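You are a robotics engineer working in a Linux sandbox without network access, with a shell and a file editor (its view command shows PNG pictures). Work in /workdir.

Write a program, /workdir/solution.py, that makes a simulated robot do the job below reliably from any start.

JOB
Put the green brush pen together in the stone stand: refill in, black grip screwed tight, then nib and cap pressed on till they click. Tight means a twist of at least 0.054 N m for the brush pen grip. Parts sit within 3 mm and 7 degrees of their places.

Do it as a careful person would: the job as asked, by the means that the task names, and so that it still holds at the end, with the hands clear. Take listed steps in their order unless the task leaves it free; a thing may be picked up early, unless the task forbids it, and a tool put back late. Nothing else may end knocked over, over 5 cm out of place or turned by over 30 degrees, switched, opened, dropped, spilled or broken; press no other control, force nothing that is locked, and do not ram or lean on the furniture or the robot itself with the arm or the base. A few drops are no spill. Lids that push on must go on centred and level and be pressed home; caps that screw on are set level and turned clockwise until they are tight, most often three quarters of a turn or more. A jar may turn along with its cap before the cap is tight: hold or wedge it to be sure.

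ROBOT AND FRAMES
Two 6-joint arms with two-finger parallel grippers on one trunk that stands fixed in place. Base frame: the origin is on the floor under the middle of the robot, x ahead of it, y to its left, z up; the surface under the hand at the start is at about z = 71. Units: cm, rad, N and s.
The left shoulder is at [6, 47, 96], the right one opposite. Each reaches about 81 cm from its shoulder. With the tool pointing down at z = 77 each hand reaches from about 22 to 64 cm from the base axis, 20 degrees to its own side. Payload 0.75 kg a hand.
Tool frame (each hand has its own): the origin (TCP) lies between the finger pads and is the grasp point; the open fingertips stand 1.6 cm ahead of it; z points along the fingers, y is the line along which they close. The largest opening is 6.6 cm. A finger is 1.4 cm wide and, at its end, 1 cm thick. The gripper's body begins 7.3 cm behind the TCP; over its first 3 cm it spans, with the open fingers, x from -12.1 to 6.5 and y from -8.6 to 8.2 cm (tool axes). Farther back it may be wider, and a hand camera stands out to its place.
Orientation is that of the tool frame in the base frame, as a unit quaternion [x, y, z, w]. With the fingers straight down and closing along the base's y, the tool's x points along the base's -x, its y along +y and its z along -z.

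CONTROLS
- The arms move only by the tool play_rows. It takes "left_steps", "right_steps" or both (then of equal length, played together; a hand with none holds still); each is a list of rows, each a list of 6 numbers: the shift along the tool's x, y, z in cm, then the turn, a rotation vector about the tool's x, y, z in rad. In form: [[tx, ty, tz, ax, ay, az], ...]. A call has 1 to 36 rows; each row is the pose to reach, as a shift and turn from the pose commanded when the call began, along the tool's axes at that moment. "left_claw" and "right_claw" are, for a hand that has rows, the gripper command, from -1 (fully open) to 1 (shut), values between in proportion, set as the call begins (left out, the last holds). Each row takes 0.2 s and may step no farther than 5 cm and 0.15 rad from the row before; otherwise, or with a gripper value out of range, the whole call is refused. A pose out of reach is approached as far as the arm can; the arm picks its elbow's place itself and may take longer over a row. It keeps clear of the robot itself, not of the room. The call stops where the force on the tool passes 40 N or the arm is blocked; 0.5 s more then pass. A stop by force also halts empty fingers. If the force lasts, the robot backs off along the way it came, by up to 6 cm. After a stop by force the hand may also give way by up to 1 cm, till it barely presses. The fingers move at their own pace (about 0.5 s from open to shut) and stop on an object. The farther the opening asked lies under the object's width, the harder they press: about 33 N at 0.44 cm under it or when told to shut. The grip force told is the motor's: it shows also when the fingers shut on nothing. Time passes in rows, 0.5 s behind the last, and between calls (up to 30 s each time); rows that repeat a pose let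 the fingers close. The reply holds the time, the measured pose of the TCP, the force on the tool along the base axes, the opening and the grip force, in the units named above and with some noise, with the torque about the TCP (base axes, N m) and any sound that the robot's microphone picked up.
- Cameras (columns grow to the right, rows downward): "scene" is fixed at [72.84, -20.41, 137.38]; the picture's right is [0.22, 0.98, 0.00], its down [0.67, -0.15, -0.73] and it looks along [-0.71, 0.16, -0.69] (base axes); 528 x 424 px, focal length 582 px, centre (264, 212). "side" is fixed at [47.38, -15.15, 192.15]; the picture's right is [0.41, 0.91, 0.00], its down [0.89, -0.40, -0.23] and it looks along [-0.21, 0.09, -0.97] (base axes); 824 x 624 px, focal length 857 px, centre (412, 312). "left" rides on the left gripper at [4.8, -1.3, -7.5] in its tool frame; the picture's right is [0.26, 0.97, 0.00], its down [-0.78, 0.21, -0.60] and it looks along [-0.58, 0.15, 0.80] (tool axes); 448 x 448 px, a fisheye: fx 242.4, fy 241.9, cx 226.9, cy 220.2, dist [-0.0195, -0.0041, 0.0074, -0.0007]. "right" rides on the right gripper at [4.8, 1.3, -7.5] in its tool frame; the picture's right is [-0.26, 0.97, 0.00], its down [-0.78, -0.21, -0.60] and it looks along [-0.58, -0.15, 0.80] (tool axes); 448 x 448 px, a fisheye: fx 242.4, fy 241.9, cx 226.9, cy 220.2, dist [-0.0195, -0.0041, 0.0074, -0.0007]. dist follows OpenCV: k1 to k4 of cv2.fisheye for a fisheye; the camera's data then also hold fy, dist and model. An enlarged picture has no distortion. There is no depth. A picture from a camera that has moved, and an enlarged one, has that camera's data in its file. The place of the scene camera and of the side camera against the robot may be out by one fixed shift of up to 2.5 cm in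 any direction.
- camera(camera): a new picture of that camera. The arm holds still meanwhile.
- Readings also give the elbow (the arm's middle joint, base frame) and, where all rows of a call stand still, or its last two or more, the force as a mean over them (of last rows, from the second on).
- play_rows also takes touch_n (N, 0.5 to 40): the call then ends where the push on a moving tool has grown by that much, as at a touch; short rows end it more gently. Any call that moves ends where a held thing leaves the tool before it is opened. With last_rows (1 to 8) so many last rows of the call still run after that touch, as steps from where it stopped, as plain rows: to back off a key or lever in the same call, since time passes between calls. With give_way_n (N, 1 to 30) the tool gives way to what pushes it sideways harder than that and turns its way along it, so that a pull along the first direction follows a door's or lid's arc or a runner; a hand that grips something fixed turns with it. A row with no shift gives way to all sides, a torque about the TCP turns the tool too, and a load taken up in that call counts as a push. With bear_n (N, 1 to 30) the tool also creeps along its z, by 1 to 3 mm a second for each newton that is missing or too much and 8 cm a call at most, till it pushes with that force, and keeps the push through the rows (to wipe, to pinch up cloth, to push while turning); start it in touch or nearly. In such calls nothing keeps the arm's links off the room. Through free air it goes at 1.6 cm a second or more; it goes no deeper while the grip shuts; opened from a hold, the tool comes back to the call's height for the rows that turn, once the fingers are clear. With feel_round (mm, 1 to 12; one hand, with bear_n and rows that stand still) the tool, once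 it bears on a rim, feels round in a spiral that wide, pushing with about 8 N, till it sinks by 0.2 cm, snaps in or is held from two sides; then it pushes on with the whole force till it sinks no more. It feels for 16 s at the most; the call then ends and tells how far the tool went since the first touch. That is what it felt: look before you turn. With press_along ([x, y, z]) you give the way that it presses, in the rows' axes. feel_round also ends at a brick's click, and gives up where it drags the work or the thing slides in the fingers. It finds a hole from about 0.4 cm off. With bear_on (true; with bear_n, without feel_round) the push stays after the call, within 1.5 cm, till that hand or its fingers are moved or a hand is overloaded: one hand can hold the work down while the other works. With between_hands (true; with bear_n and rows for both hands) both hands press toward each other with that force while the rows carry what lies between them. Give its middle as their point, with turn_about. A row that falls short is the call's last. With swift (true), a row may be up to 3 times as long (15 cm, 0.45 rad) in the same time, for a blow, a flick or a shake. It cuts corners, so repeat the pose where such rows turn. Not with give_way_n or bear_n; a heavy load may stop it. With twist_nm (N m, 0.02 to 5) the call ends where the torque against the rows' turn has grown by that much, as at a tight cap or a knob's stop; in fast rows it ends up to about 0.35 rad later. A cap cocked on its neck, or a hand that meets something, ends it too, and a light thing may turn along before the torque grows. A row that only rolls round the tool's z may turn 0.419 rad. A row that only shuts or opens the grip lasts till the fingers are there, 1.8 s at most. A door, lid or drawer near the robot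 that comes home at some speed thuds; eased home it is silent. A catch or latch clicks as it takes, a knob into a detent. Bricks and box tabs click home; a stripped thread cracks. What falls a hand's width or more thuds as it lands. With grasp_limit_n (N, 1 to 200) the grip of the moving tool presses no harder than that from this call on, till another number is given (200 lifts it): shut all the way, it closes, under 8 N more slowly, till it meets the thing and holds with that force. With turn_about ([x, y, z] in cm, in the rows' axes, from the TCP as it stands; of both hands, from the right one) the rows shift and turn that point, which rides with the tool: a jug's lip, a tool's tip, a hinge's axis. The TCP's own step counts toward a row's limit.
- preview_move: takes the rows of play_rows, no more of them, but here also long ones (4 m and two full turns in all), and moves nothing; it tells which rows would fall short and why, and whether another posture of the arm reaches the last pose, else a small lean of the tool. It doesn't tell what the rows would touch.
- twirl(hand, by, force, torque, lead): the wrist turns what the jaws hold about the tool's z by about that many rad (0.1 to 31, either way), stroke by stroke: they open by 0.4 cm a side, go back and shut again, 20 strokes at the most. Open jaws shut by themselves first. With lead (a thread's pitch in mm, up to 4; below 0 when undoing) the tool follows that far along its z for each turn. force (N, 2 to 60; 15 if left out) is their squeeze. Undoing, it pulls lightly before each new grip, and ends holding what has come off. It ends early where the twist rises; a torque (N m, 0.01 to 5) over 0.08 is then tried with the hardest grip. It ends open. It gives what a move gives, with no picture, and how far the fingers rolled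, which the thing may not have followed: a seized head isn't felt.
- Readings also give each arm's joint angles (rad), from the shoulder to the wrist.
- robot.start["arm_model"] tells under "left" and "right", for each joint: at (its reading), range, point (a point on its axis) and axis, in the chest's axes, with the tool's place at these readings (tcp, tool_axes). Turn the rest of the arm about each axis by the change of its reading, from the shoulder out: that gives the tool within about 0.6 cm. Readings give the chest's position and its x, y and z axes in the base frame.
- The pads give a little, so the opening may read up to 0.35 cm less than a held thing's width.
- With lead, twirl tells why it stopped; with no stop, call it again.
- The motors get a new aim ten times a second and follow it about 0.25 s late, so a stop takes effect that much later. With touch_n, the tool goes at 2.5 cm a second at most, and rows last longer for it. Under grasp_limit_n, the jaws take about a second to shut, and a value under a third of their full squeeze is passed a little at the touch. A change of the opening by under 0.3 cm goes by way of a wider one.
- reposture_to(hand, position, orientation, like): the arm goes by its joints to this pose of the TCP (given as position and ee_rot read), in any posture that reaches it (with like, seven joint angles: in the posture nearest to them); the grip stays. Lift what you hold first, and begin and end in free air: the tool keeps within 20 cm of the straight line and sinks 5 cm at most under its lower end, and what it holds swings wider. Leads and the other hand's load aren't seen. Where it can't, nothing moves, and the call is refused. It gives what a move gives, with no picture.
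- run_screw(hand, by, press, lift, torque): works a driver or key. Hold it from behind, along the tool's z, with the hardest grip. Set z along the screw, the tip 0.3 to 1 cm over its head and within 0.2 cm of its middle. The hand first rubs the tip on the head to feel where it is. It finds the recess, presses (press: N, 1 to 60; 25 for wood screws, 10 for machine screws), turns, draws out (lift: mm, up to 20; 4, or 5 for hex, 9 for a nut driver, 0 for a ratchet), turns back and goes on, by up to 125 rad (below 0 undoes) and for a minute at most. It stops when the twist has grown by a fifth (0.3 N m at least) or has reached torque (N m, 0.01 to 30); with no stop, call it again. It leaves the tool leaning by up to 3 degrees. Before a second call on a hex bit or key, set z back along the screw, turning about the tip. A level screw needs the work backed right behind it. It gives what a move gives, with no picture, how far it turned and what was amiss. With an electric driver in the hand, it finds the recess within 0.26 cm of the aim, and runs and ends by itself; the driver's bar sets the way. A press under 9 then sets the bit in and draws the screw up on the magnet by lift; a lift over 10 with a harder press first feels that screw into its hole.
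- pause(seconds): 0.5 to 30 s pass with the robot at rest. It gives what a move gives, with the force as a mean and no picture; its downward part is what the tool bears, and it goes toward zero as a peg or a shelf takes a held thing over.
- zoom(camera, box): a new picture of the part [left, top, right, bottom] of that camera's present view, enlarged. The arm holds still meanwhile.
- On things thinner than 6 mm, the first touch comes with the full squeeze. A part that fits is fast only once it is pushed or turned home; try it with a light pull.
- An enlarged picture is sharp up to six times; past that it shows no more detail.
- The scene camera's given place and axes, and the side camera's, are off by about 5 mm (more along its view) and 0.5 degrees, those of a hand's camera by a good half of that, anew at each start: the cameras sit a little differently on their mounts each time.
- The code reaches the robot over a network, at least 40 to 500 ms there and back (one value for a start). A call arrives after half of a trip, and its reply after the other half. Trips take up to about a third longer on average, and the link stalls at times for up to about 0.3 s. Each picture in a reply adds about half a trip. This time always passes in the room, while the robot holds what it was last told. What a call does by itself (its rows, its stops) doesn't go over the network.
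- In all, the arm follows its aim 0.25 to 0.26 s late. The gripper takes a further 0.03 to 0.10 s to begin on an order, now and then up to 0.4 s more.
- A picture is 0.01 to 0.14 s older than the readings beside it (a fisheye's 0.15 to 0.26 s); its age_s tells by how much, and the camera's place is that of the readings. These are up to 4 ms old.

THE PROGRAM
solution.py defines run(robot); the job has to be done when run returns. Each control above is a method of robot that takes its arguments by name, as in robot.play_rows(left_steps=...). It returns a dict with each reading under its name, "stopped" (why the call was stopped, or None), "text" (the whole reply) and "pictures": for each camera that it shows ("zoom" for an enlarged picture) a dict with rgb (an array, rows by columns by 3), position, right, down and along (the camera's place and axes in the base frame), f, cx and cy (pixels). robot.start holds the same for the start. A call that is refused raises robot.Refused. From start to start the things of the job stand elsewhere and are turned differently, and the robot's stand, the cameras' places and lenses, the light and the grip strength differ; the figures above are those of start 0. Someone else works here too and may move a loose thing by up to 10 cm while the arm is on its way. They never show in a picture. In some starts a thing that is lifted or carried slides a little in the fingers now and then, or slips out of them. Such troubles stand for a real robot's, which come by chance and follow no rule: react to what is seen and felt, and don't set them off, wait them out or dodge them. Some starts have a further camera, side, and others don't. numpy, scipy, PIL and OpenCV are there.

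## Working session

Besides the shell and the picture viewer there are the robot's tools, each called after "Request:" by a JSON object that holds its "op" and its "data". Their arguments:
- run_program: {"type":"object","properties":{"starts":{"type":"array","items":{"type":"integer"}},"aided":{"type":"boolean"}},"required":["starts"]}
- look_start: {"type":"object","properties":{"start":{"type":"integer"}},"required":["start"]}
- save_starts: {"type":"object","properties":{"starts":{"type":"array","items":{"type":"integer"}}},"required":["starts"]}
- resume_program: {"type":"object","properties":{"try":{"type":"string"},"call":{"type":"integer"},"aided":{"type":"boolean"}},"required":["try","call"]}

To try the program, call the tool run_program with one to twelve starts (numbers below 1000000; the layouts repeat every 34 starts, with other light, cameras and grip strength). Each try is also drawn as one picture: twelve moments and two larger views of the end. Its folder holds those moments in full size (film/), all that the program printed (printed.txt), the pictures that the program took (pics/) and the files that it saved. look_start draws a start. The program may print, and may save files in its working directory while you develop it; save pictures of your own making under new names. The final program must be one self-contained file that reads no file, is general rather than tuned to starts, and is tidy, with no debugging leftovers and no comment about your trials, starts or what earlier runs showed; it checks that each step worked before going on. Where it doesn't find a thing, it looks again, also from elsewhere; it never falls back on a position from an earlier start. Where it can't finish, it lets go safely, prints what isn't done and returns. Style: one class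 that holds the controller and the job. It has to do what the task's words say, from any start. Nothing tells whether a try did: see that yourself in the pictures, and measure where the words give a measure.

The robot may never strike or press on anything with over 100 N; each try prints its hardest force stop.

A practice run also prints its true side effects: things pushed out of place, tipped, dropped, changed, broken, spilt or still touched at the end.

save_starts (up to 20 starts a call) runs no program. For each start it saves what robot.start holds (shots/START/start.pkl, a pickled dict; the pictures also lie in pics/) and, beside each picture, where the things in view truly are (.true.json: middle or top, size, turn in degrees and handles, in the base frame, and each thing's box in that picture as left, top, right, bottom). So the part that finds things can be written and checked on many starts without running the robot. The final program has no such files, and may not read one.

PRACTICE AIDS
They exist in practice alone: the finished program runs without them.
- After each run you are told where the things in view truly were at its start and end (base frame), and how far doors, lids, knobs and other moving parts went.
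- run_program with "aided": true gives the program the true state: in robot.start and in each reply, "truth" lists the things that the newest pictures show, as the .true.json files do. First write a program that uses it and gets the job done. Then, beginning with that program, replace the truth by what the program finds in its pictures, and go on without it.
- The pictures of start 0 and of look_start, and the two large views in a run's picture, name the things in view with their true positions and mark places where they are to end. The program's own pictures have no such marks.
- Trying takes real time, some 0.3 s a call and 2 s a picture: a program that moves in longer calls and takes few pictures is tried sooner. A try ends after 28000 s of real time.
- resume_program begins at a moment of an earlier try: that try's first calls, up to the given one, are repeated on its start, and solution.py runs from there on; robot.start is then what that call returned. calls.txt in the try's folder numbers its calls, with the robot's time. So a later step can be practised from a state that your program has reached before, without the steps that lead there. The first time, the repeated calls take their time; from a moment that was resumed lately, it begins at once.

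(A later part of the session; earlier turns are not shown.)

Request:
{"op": "run_program", "data": {"starts": [1715,1741,1776,1884,1907,2051,2074,2216,2253,2359,2381,2424], "aided": true}}

```text
start 1715: the program ran to its end; ended at 681 s after 267 calls; force stops 0; side effects: none; picture: runs/026_start1715/film.png
truly, at the start (base frame, cm): ink refill middle [39.0, 12.6, 78.2], turned -90.0 degrees; brush pen grip middle [39.0, -2.0, 77.1], turned -90.0 degrees; brush nib middle [39.0, 8.0, 76.3], turned -90.0 degrees; green brush pen cap middle [39.0, -6.6, 77.4], turned -90.0 degrees; brush pen barrel middle [39.0, 3.0, 77.4], turned -90.0 degrees; stone pen stand middle [37.0, 3.0, 73.3], turned -90.0 degrees; broad pen nib middle [62.6, -18.4, 71.4], turned to 0.0 degrees (shut 0.0, open 2.0); left table drawer middle [44.2, -17.0, 61.2], slid to 0.0 (shut 0.0, open 28.0); long double marker cap middle [65.2, -16.7, 71.6], turned 81.0 degrees
truly, at the end (base frame, cm): ink refill middle [39.0, 3.0, 78.1], turned -118.0 degrees; brush pen grip middle [39.0, 3.0, 83.2], turned -121.0 degrees; brush nib middle [39.0, 3.0, 86.2], turned -9.0 degrees; green brush pen cap middle [39.0, 3.0, 86.2], turned -169.0 degrees; brush pen barrel middle [39.0, 3.0, 77.4], turned -90.0 degrees; stone pen stand middle [37.0, 3.0, 73.3], turned -90.0 degrees; left table drawer middle [44.2, -17.0, 61.2], slid to 0.0 (shut 0.0, open 28.0); sponge middle [62.0, 19.0, 72.6]; broad pen nib middle [62.6, -18.4, 71.4], turned to 0.0 degrees (shut 0.0, open 2.0); long double marker cap middle [65.2, -16.7, 71.6], turned 81.0 degrees; short red twin marker cap middle [60.8, -32.0, 71.4], turned 92.0 degrees; short grey twin marker cap middle [61.0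, -32.6, 72.1], turned 92.0 degrees; white gel pen middle [63.6, -29.4, 71.4], turned -90.0 degrees; thick black marker middle [68.2, -14.7, 71.8], turned -97.0 degrees; frosted gel pen middle [65.0, -26.9, 71.4], turned -97.0 degrees; olive gel pen middle [68.3, -12.1, 71.4], turned -94.0 degrees
truly, parts that move: broad pen nib turns from 0 (shut) to 2 (open) degrees: 0 at the start, 0 to 0 on the way, 0 at the end; left table drawer slides from 0 (shut) to 280 (open) mm: 0 at the start, 0 to 0 on the way, 0 at the end
('refill', 'top') 1 setbacks; The brush pen is put together.

start 1741: the program ran to its end; ended at 901 s after 336 calls; force stops 0; side effects: none; picture: runs/026_start1741/film.png
truly, at the start (base frame, cm): ink refill middle [44.0, 7.6, 78.2], turned -90.0 degrees; brush pen grip middle [44.0, -7.0, 77.1], turned -90.0 degrees; brush nib middle [44.0, 3.0, 76.3], turned -90.0 degrees; green brush pen cap middle [44.0, -11.6, 77.4], turned -90.0 degrees; brush pen barrel middle [44.0, -2.0, 77.4], turned -90.0 degrees; stone pen stand middle [42.0, -2.0, 73.3], turned -90.0 degrees
truly, at the end (base frame, cm): ink refill middle [44.0, -2.0, 78.1], turned -148.0 degrees; brush pen grip middle [44.0, -2.0, 83.2], turned -132.0 degrees; brush nib middle [44.0, -2.0, 86.2], turned -51.0 degrees; green brush pen cap middle [44.0, -2.0, 86.2], turned -142.0 degrees; brush pen barrel middle [44.0, -2.0, 77.4], turned -90.0 degrees; stone pen stand middle [42.0, -2.0, 73.3], turned -90.0 degrees; left table drawer middle [49.1, -22.0, 61.2], slid to 0.0 (shut 0.0, open 28.0); sponge middle [67.0, 14.0, 72.6]; broad pen nib middle [67.6, -23.4, 71.4], turned to 0.0 degrees (shut 0.0, open 2.0); long double marker cap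 middle [70.2, -21.7, 71.6], turned 81.0 degrees
truly, parts that move: left table drawer slides from 0 (shut) to 280 (open) mm: 0 at the start, 0 to 0 on the way, 0 at the end; broad pen nib turns from 0 (shut) to 2 (open) degrees: 0 at the start, 0 to 0 on the way, 0 at the end; pen button slides from 0 (shut) to 5 (open) mm: -0 at the start, -0 to -0 on the way, -0 at the end
('grip', 'low') 1 setbacks; The brush pen is put together.

start 1776: the program ran to its end; ended at 672 s after 240 calls; force stops 0; side effects: none; picture: runs/026_start1776/film.png
truly, at the start (base frame, cm): ink refill middle [34.0, 7.6, 78.2], turned -90.0 degrees; brush pen grip middle [34.0, -7.0, 77.1], turned -90.0 degrees; brush nib middle [34.0, 3.0, 76.3], turned -90.0 degrees; green brush pen cap middle [34.0, -11.6, 77.4], turned -90.0 degrees; brush pen barrel middle [34.0, -2.0, 77.4], turned -90.0 degrees; stone pen stand middle [32.0, -2.0, 73.3], turned -90.0 degrees; long double marker cap middle [60.2, -21.7, 71.6], turned 81.0 degrees; grey rollerball pen middle [63.4, -13.5, 71.5], turned -92.0 degrees; thick black marker middle [63.2, -19.7, 71.8], turned -97.0 degrees; olive gel pen middle [63.3, -17.1, 71.4], turned -94.0 degrees; grey twin-tip pen middle [63.7, -24.5, 71.4], turned -100.0 degrees; frosted gel pen middle [60.0, -32.0, 71.4], turned -97.0 degrees; white gel pen middle [58.6, -34.4, 71.4], turned -90.0 degrees; peach gel pen middle [64.6, -23.5, 71.5], turned -99.0 degrees; short red twin marker cap middle [55.8, -37.0, 71.4], turned 92.0 degrees; short grey twin marker cap middle [56.0, -37.7, 72.1], turned 92.0 degrees
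truly, at the end (base frame, cm): ink refill middle [34.0, -2.1, 78.1], turned -49.0 degrees; brush pen grip middle [34.0, -2.0, 83.2], turned -126.0 degrees; brush nib middle [34.0, -2.0, 86.2], turned -29.0 degrees; green brush pen cap middle [34.0, -2.0, 86.2], turned -153.0 degrees; brush pen barrel middle [34.0, -2.0, 77.4], turned -90.0 degrees; stone pen stand middle [32.0, -2.0, 73.3], turned -90.0 degrees; left table drawer middle [39.1, -22.0, 61.2], slid to 0.0 (shut 0.0, open 28.0); sponge middle [57.0, 14.0, 72.6]; long double marker cap middle [60.2, -21.7, 71.6], turned 81.0 degrees; short red twin marker cap middle [55.8, -37.0, 71.4], turned 92.0 degrees; short grey twin marker cap middle [56.0, -37.7, 72.1], turned 92.0 degrees; white gel pen middle [58.6, -34.4, 71.4], turned -90.0 degrees; thick black marker middle [63.2, -19.7, 71.8], turned -97.0 degrees; frosted gel pen middle [60.0, -32.0, 71.4], turned -97.0 degrees; olive gel pen middle [63.3, -17.1, 71.4], turned -94.0 degrees; grey rollerball pen middle [63.4, -13.5, 71.5], turned -92.0 degrees
truly, parts that move: left table drawer slides from 0 (shut) to 280 (open) mm: 0 at the start, 0 to 0 on the way, 0 at the end; broad pen nib turns from 0 (shut) to 2 (open) degrees: 0 at the start, 0 to 0 on the way, 0 at the end; pen button slides from 0 (shut) to 5 (open) mm: -0 at the start, -0 to -0 on the way, -0 at the end
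('grip', 'mid') 1 setbacks; The brush pen is put together.

start 1884: the program ran to its end; ended at 843 s after 327 calls; force stops 0; side effects: none; picture: runs/026_start1884/film.png
truly, at the start (base frame, cm): ink refill middle [44.0, 17.6, 78.2], turned -90.0 degrees; brush pen grip middle [44.0, 3.0, 77.1], turned -90.0 degrees; brush nib middle [44.0, 13.0, 76.3], turned -90.0 degrees; green brush pen cap middle [44.0, -1.6, 77.4], turned -90.0 degrees; brush pen barrel middle [44.0, 8.0, 77.4], turned -90.0 degrees; stone pen stand middle [42.0, 8.0, 73.3], turned -90.0 degrees; left table drawer middle [49.2, -12.0, 61.2], slid to 0.0 (shut 0.0, open 28.0); broad pen nib middle [67.6, -13.4, 71.4], turned to 0.0 degrees (shut 0.0, open 2.0)
truly, at the end (base frame, cm): ink refill middle [44.0, 8.1, 78.1], turned -115.0 degrees; brush pen grip middle [44.0, 8.0, 83.2], turned -44.0 degrees; brush nib middle [44.0, 8.0, 86.2], turned 43.0 degrees; green brush pen cap middle [44.0, 8.0, 86.2], turned -70.0 degrees; brush pen barrel middle [44.0, 8.0, 77.4], turned -91.0 degrees; stone pen stand middle [42.0, 8.0, 73.3], turned -90.0 degrees; left table drawer middle [49.2, -12.0, 61.2], slid to 0.0 (shut 0.0, open 28.0); broad pen nib middle [67.6, -13.4, 71.4], turned to 0.0 degrees (shut 0.0, open 2.0); sponge middle [67.0, 24.0, 72.6]; long double marker cap middle [70.2, -11.7, 71.6], turned 81.0 degrees; short red twin marker cap middle [65.8, -27.0, 71.4], turned 92.0 degrees; short grey twin marker cap middle [66.0, -27.6, 72.1], turned 92.0 degrees; white gel pen middle [68.6, -24.4, 71.4], turned -90.0 degrees; thick black marker middle [73.2, -9.7, 71.8], turned -97.0 degrees; frosted gel pen middle [70.0, -21.9, 71.4],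 turned -97.0 degrees; olive gel pen middle [73.3, -7.1, 71.4], turned -94.0 degrees
truly, parts that move: left table drawer slides from 0 (shut) to 280 (open) mm: 0 at the start, 0 to 0 on the way, 0 at the end; broad pen nib turns from 0 (shut) to 2 (open) degrees: 0 at the start, 0 to 0 on the way, 0 at the end; pen button slides from 0 (shut) to 5 (open) mm: -0 at the start, -0 to -0 on the way, -0 at the end
('nib', 'mid') 2 setbacks; The brush pen is put together.

start 1907: the program ran to its end; ended at 1032 s after 386 calls; force stops 2, the hardest at 40 N; side effects: none; picture: runs/026_start1907/film.png
truly, at the start (base frame, cm): ink refill middle [44.0, 2.6, 78.2], turned -90.0 degrees; brush pen grip middle [44.0, -12.0, 77.1], turned -90.0 degrees; brush nib middle [44.0, -2.0, 76.3], turned -90.0 degrees; green brush pen cap middle [44.0, -16.6, 77.4], turned -90.0 degrees; brush pen barrel middle [44.0, -7.0, 77.4], turned -90.0 degrees; stone pen stand middle [42.0, -7.0, 73.3], turned -90.0 degrees
truly, at the end (base frame, cm): ink refill middle [44.0, -7.0, 78.1], turned -91.0 degrees; brush pen grip middle [44.0, -7.0, 83.2], turned -133.0 degrees; brush nib middle [56.4, -7.9, 71.5], turned -134.0 degrees; green brush pen cap middle [44.0, -16.6, 77.4], turned -90.0 degrees; brush pen barrel middle [44.0, -7.0, 77.4], turned -90.0 degrees; stone pen stand middle [42.0, -7.0, 73.3], turned -90.0 degrees; left table drawer middle [49.1, -27.0, 61.2], slid to 0.0 (shut 0.0, open 28.0); sponge middle [67.0, 9.0, 72.6]; broad pen nib middle [67.6, -28.4, 71.4], turned to 0.0 degrees (shut 0.0, open 2.0); long double marker cap middle [70.2, -26.7, 71.6], turned 81.0 degrees
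truly, parts that move: left table drawer slides from 0 (shut) to 280 (open) mm: 0 at the start, 0 to 0 on the way, 0 at the end; broad pen nib turns from 0 (shut) to 2 (open) degrees: 0 at the start, 0 to 0 on the way, 0 at the end; pen button slides from 0 (shut) to 5 (open) mm: -0 at the start, -0 to -0 on the way, -0 at the end
('nib', 'top') 8 setbacks; Not done: pressing the nib on, pressing the cap on

start 2051: the program ran to its end; ended at 285 s after 73 calls; force stops 0; side effects: none; picture: runs/026_start2051/film.png
truly, at the start (base frame, cm): ink refill middle [39.0, 7.6, 78.2], turned -90.0 degrees; brush pen grip middle [39.0, -7.0, 77.1], turned -90.0 degrees; brush nib middle [39.0, 3.0, 76.3], turned -90.0 degrees; green brush pen cap middle [39.0, -11.6, 77.4], turned -90.0 degrees; brush pen barrel middle [39.0, -2.0, 77.4], turned -90.0 degrees; stone pen stand middle [37.0, -2.0, 73.3], turned -90.0 degrees; left table drawer middle [44.1, -22.0, 61.2], slid to 0.0 (shut 0.0, open 28.0); short grey twin marker cap middle [61.0, -37.7, 72.1], turned 92.0 degrees; long double marker cap middle [65.2, -21.7, 71.6], turned 81.0 degrees; white gel pen middle [63.6, -34.4, 71.4], turned -90.0 degrees; frosted gel pen middle [65.0, -32.0, 71.4], turned -97.0 degrees
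truly, at the end (base frame, cm): ink refill middle [39.0, 7.5, 78.2], turned -103.0 degrees; brush pen grip middle [39.0, -7.0, 77.1], turned -90.0 degrees; brush nib middle [39.0, 3.0, 76.3], turned -90.0 degrees; green brush pen cap middle [39.0, -11.6, 77.4], turned -90.0 degrees; brush pen barrel middle [39.0, -2.0, 77.4], turned -90.0 degrees; stone pen stand middle [37.0, -2.0, 73.3], turned -90.0 degrees; left table drawer middle [44.1, -22.0, 61.2], slid to 0.0 (shut 0.0, open 28.0); sponge middle [62.0, 14.0, 72.6]; long double marker cap middle [65.2, -21.7, 71.6], turned 81.0 degrees; short red twin marker cap middle [60.8, -37.0, 71.4], turned 92.0 degrees; short grey twin marker cap middle [61.0, -37.7, 72.1], turned 92.0 degrees; white gel pen middle [63.6, -34.4, 71.4], turned -90.0 degrees; thick black marker middle [68.2, -19.7, 71.8], turned -97.0 degrees
truly, parts that move: left table drawer slides from 0 (shut) to 280 (open) mm: 0 at the start, 0 to 0 on the way, 0 at the end; broad pen nib turns from 0 (shut) to 2 (open) degrees: 0 at the start, 0 to 0 on the way, 0 at the end
('refill', 'low') 8 setbacks; Not done: putting the refill in, screwing the grip tight, pressing the nib on, pressing the cap on

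start 2074: the program ran to its end; ended at 556 s after 166 calls; force stops 2, the hardest at 40 N; side effects: none; picture: runs/026_start2074/film.png
truly, at the start (base frame, cm): ink refill middle [39.0, 2.6, 78.2], turned -90.0 degrees; brush pen grip middle [34.0, -15.8, 77.7], turned -72.0 degrees; brush nib middle [39.0, -2.0, 76.3], turned -90.0 degrees; green brush pen cap middle [39.0, -16.6, 77.4], turned -90.0 degrees; brush pen barrel middle [39.0, -7.0, 77.4], turned -90.0 degrees; stone pen stand middle [37.0, -7.0, 73.3], turned -90.0 degrees; sponge middle [62.0, 9.0, 72.6]; long double marker cap middle [65.2, -26.7, 71.6], turned 81.0 degrees; left table drawer middle [44.2, -27.0, 61.2], slid to 0.0 (shut 0.0, open 28.0); thick black marker middle [68.2, -24.7, 71.8], turned -97.0 degrees; olive gel pen middle [68.3, -22.1, 71.4], turned -94.0 degrees; short grey twin marker cap middle [61.0, -42.6, 72.1], turned 92.0 degrees; white gel pen middle [63.6, -39.4, 71.4], turned -90.0 degrees; frosted gel pen middle [65.0, -36.9, 71.4], turned -97.0 degrees; short red twin marker cap middle [60.8, -42.0, 71.4], turned 92.0 degrees; grey rollerball pen middle [68.4, -18.5, 71.5], turned -92.0 degrees
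truly, at the end (base frame, cm): ink refill middle [39.4, -5.1, 80.6], turned -95.0 degrees; brush pen grip middle [33.8, -18.6, 76.5], turned 18.0 degrees; brush nib middle [39.1, -2.1, 76.3], turned -89.0 degrees; green brush pen cap middle [39.2, -16.6, 77.4], turned -89.0 degrees; brush pen barrel middle [39.1, -7.1, 77.4], turned -89.0 degrees; stone pen stand middle [37.1, -7.1, 73.3], turned -89.0 degrees; left table drawer middle [44.2, -27.0, 61.2], slid to 0.0 (shut 0.0, open 28.0); sponge middle [62.0, 9.0, 72.6]; long double marker cap middle [65.2, -26.7, 71.6], turned 81.0 degrees
truly, parts that move: left table drawer slides from 0 (shut) to 280 (open) mm: 0 at the start, 0 to 0 on the way, 0 at the end; pen button slides from 0 (shut) to 5 (open) mm: -0 at the start, -0 to -0 on the way, -0 at the end; broad pen nib turns from 0 (shut) to 2 (open) degrees: 0 at the start, 0 to 0 on the way, 0 at the end
('refill', 'mid') 8 setbacks; Not done: putting the refill in, screwing the grip tight, pressing the nib on, pressing the cap on

start 2216: the program ran to its end; ended at 673 s after 260 calls; force stops 0; side effects: none; picture: runs/026_start2216/film.png
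truly, at the start (base frame, cm): ink refill middle [39.0, -2.4, 78.2], turned -90.0 degrees; brush pen grip middle [39.0, -17.0, 77.1], turned -90.0 degrees; brush nib middle [39.0, -7.0, 76.3], turned -90.0 degrees; green brush pen cap middle [39.0, -21.6, 77.4], turned -90.0 degrees; brush pen barrel middle [39.0, -12.0, 77.4], turned -90.0 degrees; stone pen stand middle [37.0, -12.0, 73.3], turned -90.0 degrees; sponge middle [62.0, 4.0, 72.6]
truly, at the end (base frame, cm): ink refill middle [38.9, -12.0, 78.1], turned -100.0 degrees; brush pen grip middle [39.0, -12.0, 83.2], turned -133.0 degrees; brush nib middle [39.0, -12.0, 86.2], turned -62.0 degrees; green brush pen cap middle [39.0, -12.0, 86.2], turned -142.0 degrees; brush pen barrel middle [39.0, -12.0, 77.4], turned -90.0 degrees; stone pen stand middle [37.0, -12.0, 73.3], turned -90.0 degrees; left table drawer middle [44.1, -32.0, 61.2], slid to 0.0 (shut 0.0, open 28.0); sponge middle [62.0, 4.0, 72.6]; broad pen nib middle [62.6, -33.4, 71.4], turned to 0.0 degrees (shut 0.0, open 2.0); long double marker cap middle [65.2, -31.7, 71.6], turned 81.0 degrees
truly, parts that move: left table drawer slides from 0 (shut) to 280 (open) mm: 0 at the start, 0 to 0 on the way, 0 at the end; broad pen nib turns from 0 (shut) to 2 (open) degrees: 0 at the start, 0 to 0 on the way, 0 at the end; pen button slides from 0 (shut) to 5 (open) mm: -0 at the start, -0 to -0 on the way, -0 at the end
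('grip', 'top') 1 setbacks; The brush pen is put together.

start 2253: the program ran to its end; ended at 1310 s after 416 calls; force stops 5, the hardest at 40 N; side effects: none; picture: runs/026_start2253/film.png
truly, at the start (base frame, cm): ink refill middle [49.0, 7.6, 78.2], turned -90.0 degrees; brush pen grip middle [49.0, -7.0, 77.1], turned -90.0 degrees; brush nib middle [49.0, 3.0, 76.3], turned -90.0 degrees; green brush pen cap middle [49.0, -11.6, 77.4], turned -90.0 degrees; brush pen barrel middle [49.0, -2.0, 77.4], turned -90.0 degrees; stone pen stand middle [47.0, -2.0, 73.3], turned -90.0 degrees
truly, at the end (base frame, cm): ink refill middle [49.2, -2.9, 78.1], turned -150.0 degrees; brush pen grip middle [49.1, -2.9, 83.3], turned -132.0 degrees; brush nib middle [47.7, 0.7, 76.1], turned -143.0 degrees; green brush pen cap middle [49.0, -12.5, 77.4], turned -91.0 degrees; brush pen barrel middle [49.1, -2.9, 77.4], turned -91.0 degrees; stone pen stand middle [47.1, -2.9, 73.3], turned -91.0 degrees; left table drawer middle [54.1, -22.0, 61.2], slid to 0.0 (shut 0.0, open 28.0); sponge middle [72.0, 14.0, 72.6]; broad pen nib middle [72.6, -23.4, 71.4], turned to 0.0 degrees (shut 0.0, open 2.0)
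truly, parts that move: left table drawer slides from 0 (shut) to 280 (open) mm: 0 at the start, 0 to 0 on the way, 0 at the end; broad pen nib turns from 0 (shut) to 2 (open) degrees: 0 at the start, 0 to 0 on the way, 0 at the end; pen button slides from 0 (shut) to 5 (open) mm: -0 at the start, -0 to -0 on the way, -0 at the end
('nib', 'low') 8 setbacks; Not done: pressing the nib on, pressing the cap on

start 2359: the program ran to its end; ended at 871 s after 334 calls; force stops 0; side effects: none; picture: runs/026_start2359/film.png
truly, at the start (base frame, cm): ink refill middle [49.0, -2.4, 78.2], turned -90.0 degrees; brush pen grip middle [49.0, -17.0, 77.1], turned -90.0 degrees; brush nib middle [49.0, -7.0, 76.3], turned -90.0 degrees; green brush pen cap middle [49.0, -21.6, 77.4], turned -90.0 degrees; brush pen barrel middle [49.0, -12.0, 77.4], turned -90.0 degrees; stone pen stand middle [47.0, -12.0, 73.3], turned -90.0 degrees; left table drawer middle [54.1, -32.0, 61.2], slid to 0.0 (shut 0.0, open 28.0)
truly, at the end (base frame, cm): ink refill middle [48.9, -12.0, 78.1], turned -92.0 degrees; brush pen grip middle [49.0, -12.0, 83.2], turned -147.0 degrees; brush nib middle [49.0, -12.0, 86.2], turned -74.0 degrees; green brush pen cap middle [49.0, -12.0, 86.2], turned -113.0 degrees; brush pen barrel middle [49.0, -12.0, 77.4], turned -90.0 degrees; stone pen stand middle [47.0, -12.0, 73.3], turned -90.0 degrees; left table drawer middle [54.1, -32.0, 61.2], slid to 0.0 (shut 0.0, open 28.0); sponge middle [72.0, 4.0, 72.6]
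truly, parts that move: left table drawer slides from 0 (shut) to 280 (open) mm: 0 at the start, 0 to 0 on the way, 0 at the end; pen button slides from 0 (shut) to 5 (open) mm: -0 at the start, -0 to -0 on the way, -0 at the end; broad pen nib turns from 0 (shut) to 2 (open) degrees: 0 at the start, 0 to 0 on the way, 0 at the end
('cap', 'low') 1 setbacks; The brush pen is put together.

start 2381: the program ran to its end; ended at 862 s after 318 calls; force stops 0; side effects: none; picture: runs/026_start2381/film.png
truly, at the start (base frame, cm): ink refill middle [34.0, 17.6, 78.2], turned -90.0 degrees; brush pen grip middle [31.2, 5.7, 76.5], turned 87.0 degrees; brush nib middle [34.0, 13.0, 76.3], turned -90.0 degrees; green brush pen cap middle [34.0, -1.6, 77.4], turned -90.0 degrees; brush pen barrel middle [34.0, 8.0, 77.4], turned -90.0 degrees; stone pen stand middle [32.0, 8.0, 73.3], turned -90.0 degrees; broad pen nib middle [57.6, -13.4, 71.4], turned to 0.0 degrees (shut 0.0, open 2.0); long double marker cap middle [60.2, -11.7, 71.6], turned 81.0 degrees; thick black marker middle [63.2, -9.7, 71.8], turned -97.0 degrees; left table drawer middle [39.2, -12.0, 61.2], slid to 0.0 (shut 0.0, open 28.0); short grey twin marker cap middle [56.0, -27.6, 72.1], turned 92.0 degrees; white gel pen middle [58.6, -24.4, 71.4], turned -90.0 degrees; olive gel pen middle [63.3, -7.1, 71.4], turned -94.0 degrees; frosted gel pen middle [60.0, -21.9, 71.4], turned -97.0 degrees; short red twin marker cap middle [55.8, -27.0, 71.4], turned 92.0 degrees; grey rollerball pen middle [63.4, -3.5, 71.5], turned -92.0 degrees
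truly, at the end (base frame, cm): ink refill middle [33.9, 8.0, 78.1], turned -160.0 degrees; brush pen grip middle [34.0, 8.0, 83.3], turned 73.0 degrees; brush nib middle [34.0, 8.0, 86.3], turned -50.0 degrees; green brush pen cap middle [34.0, 8.0, 86.2], turned -79.0 degrees; brush pen barrel middle [34.0, 8.0, 77.4], turned -90.0 degrees; stone pen stand middle [32.0, 8.0, 73.3], turned -90.0 degrees; left table drawer middle [39.2, -12.0, 61.2], slid to 0.0 (shut 0.0, open 28.0); broad pen nib middle [57.6, -13.4, 71.4], turned to 0.0 degrees (shut 0.0, open 2.0); sponge middle [57.0, 24.0, 72.6]; long double marker cap middle [60.2, -11.7, 71.6], turned 81.0 degrees; short red twin marker cap middle [55.8, -27.0, 71.4], turned 92.0 degrees; short grey twin marker cap middle [56.0, -27.6, 72.1], turned 92.0 degrees; white gel pen middle [58.6, -24.4, 71.4], turned -90.0 degrees; frosted gel pen middle [60.0, -21.9, 71.4], turned -97.0 degrees; thick black marker middle [63.2, -9.7, 71.8], turned -97.0 degrees; olive gel pen middle [63.3, -7.1, 71.4], turned -94.0 degrees
truly, parts that move: broad pen nib turns from 0 (shut) to 2 (open) degrees: 0 at the start, 0 to 0 on the way, 0 at the end; left table drawer slides from 0 (shut) to 280 (open) mm: 0 at the start, 0 to 0 on the way, 0 at the end; pen button slides from 0 (shut) to 5 (open) mm: -0 at the start, -0 to -0 on the way, -0 at the end
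('cap', 'mid') 1 setbacks; The brush pen is put together.

start 2424: the program ran to its end; ended at 706 s after 280 calls; force stops 0; side effects: none; picture: runs/026_start2424/film.png
truly, at the start (base frame, cm): ink refill middle [44.0, -2.4, 78.2], turned -90.0 degrees; brush pen grip middle [44.0, -17.0, 77.1], turned -90.0 degrees; brush nib middle [44.0, -7.0, 76.3], turned -90.0 degrees; green brush pen cap middle [44.0, -21.6, 77.4], turned -90.0 degrees; brush pen barrel middle [44.0, -12.0, 77.4], turned -90.0 degrees; stone pen stand middle [42.0, -12.0, 73.3], turned -90.0 degrees; left table drawer middle [49.2, -32.0, 61.2], slid to 0.0 (shut 0.0, open 28.0); broad pen nib middle [67.6, -33.4, 71.4], turned to 0.0 degrees (shut 0.0, open 2.0); sponge middle [67.0, 4.0, 72.6]; white gel pen middle [68.6, -44.4, 71.4], turned -90.0 degrees; long double marker cap middle [70.2, -31.7, 71.6], turned 81.0 degrees; frosted gel pen middle [70.0, -41.9, 71.4], turned -97.0 degrees
truly, at the end (base frame, cm): ink refill middle [44.0, -12.0, 78.1], turned -79.0 degrees; brush pen grip middle [44.0, -12.0, 83.2], turned -149.0 degrees; brush nib middle [44.0, -12.0, 86.2], turned -62.0 degrees; green brush pen cap middle [44.0, -12.0, 86.2], turned -26.0 degrees; brush pen barrel middle [44.0, -12.0, 77.4], turned -90.0 degrees; stone pen stand middle [42.0, -12.0, 73.3], turned -90.0 degrees; left table drawer middle [49.2, -32.0, 61.2], slid to 0.0 (shut 0.0, open 28.0); sponge middle [67.0, 4.0, 72.6]; broad pen nib middle [67.6, -33.4, 71.4], turned to 0.0 degrees (shut 0.0, open 2.0)
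truly, parts that move: left table drawer slides from 0 (shut) to 280 (open) mm: 0 at the start, 0 to 0 on the way, 0 at the end; broad pen nib turns from 0 (shut) to 2 (open) degrees: 0 at the start, 0 to 0 on the way, 0 at the end; pen button slides from 0 (shut) to 5 (open) mm: -0 at the start, -0 to -0 on the way, -0 at the end
('cap', 'top') 1 setbacks; The brush pen is put together.
```

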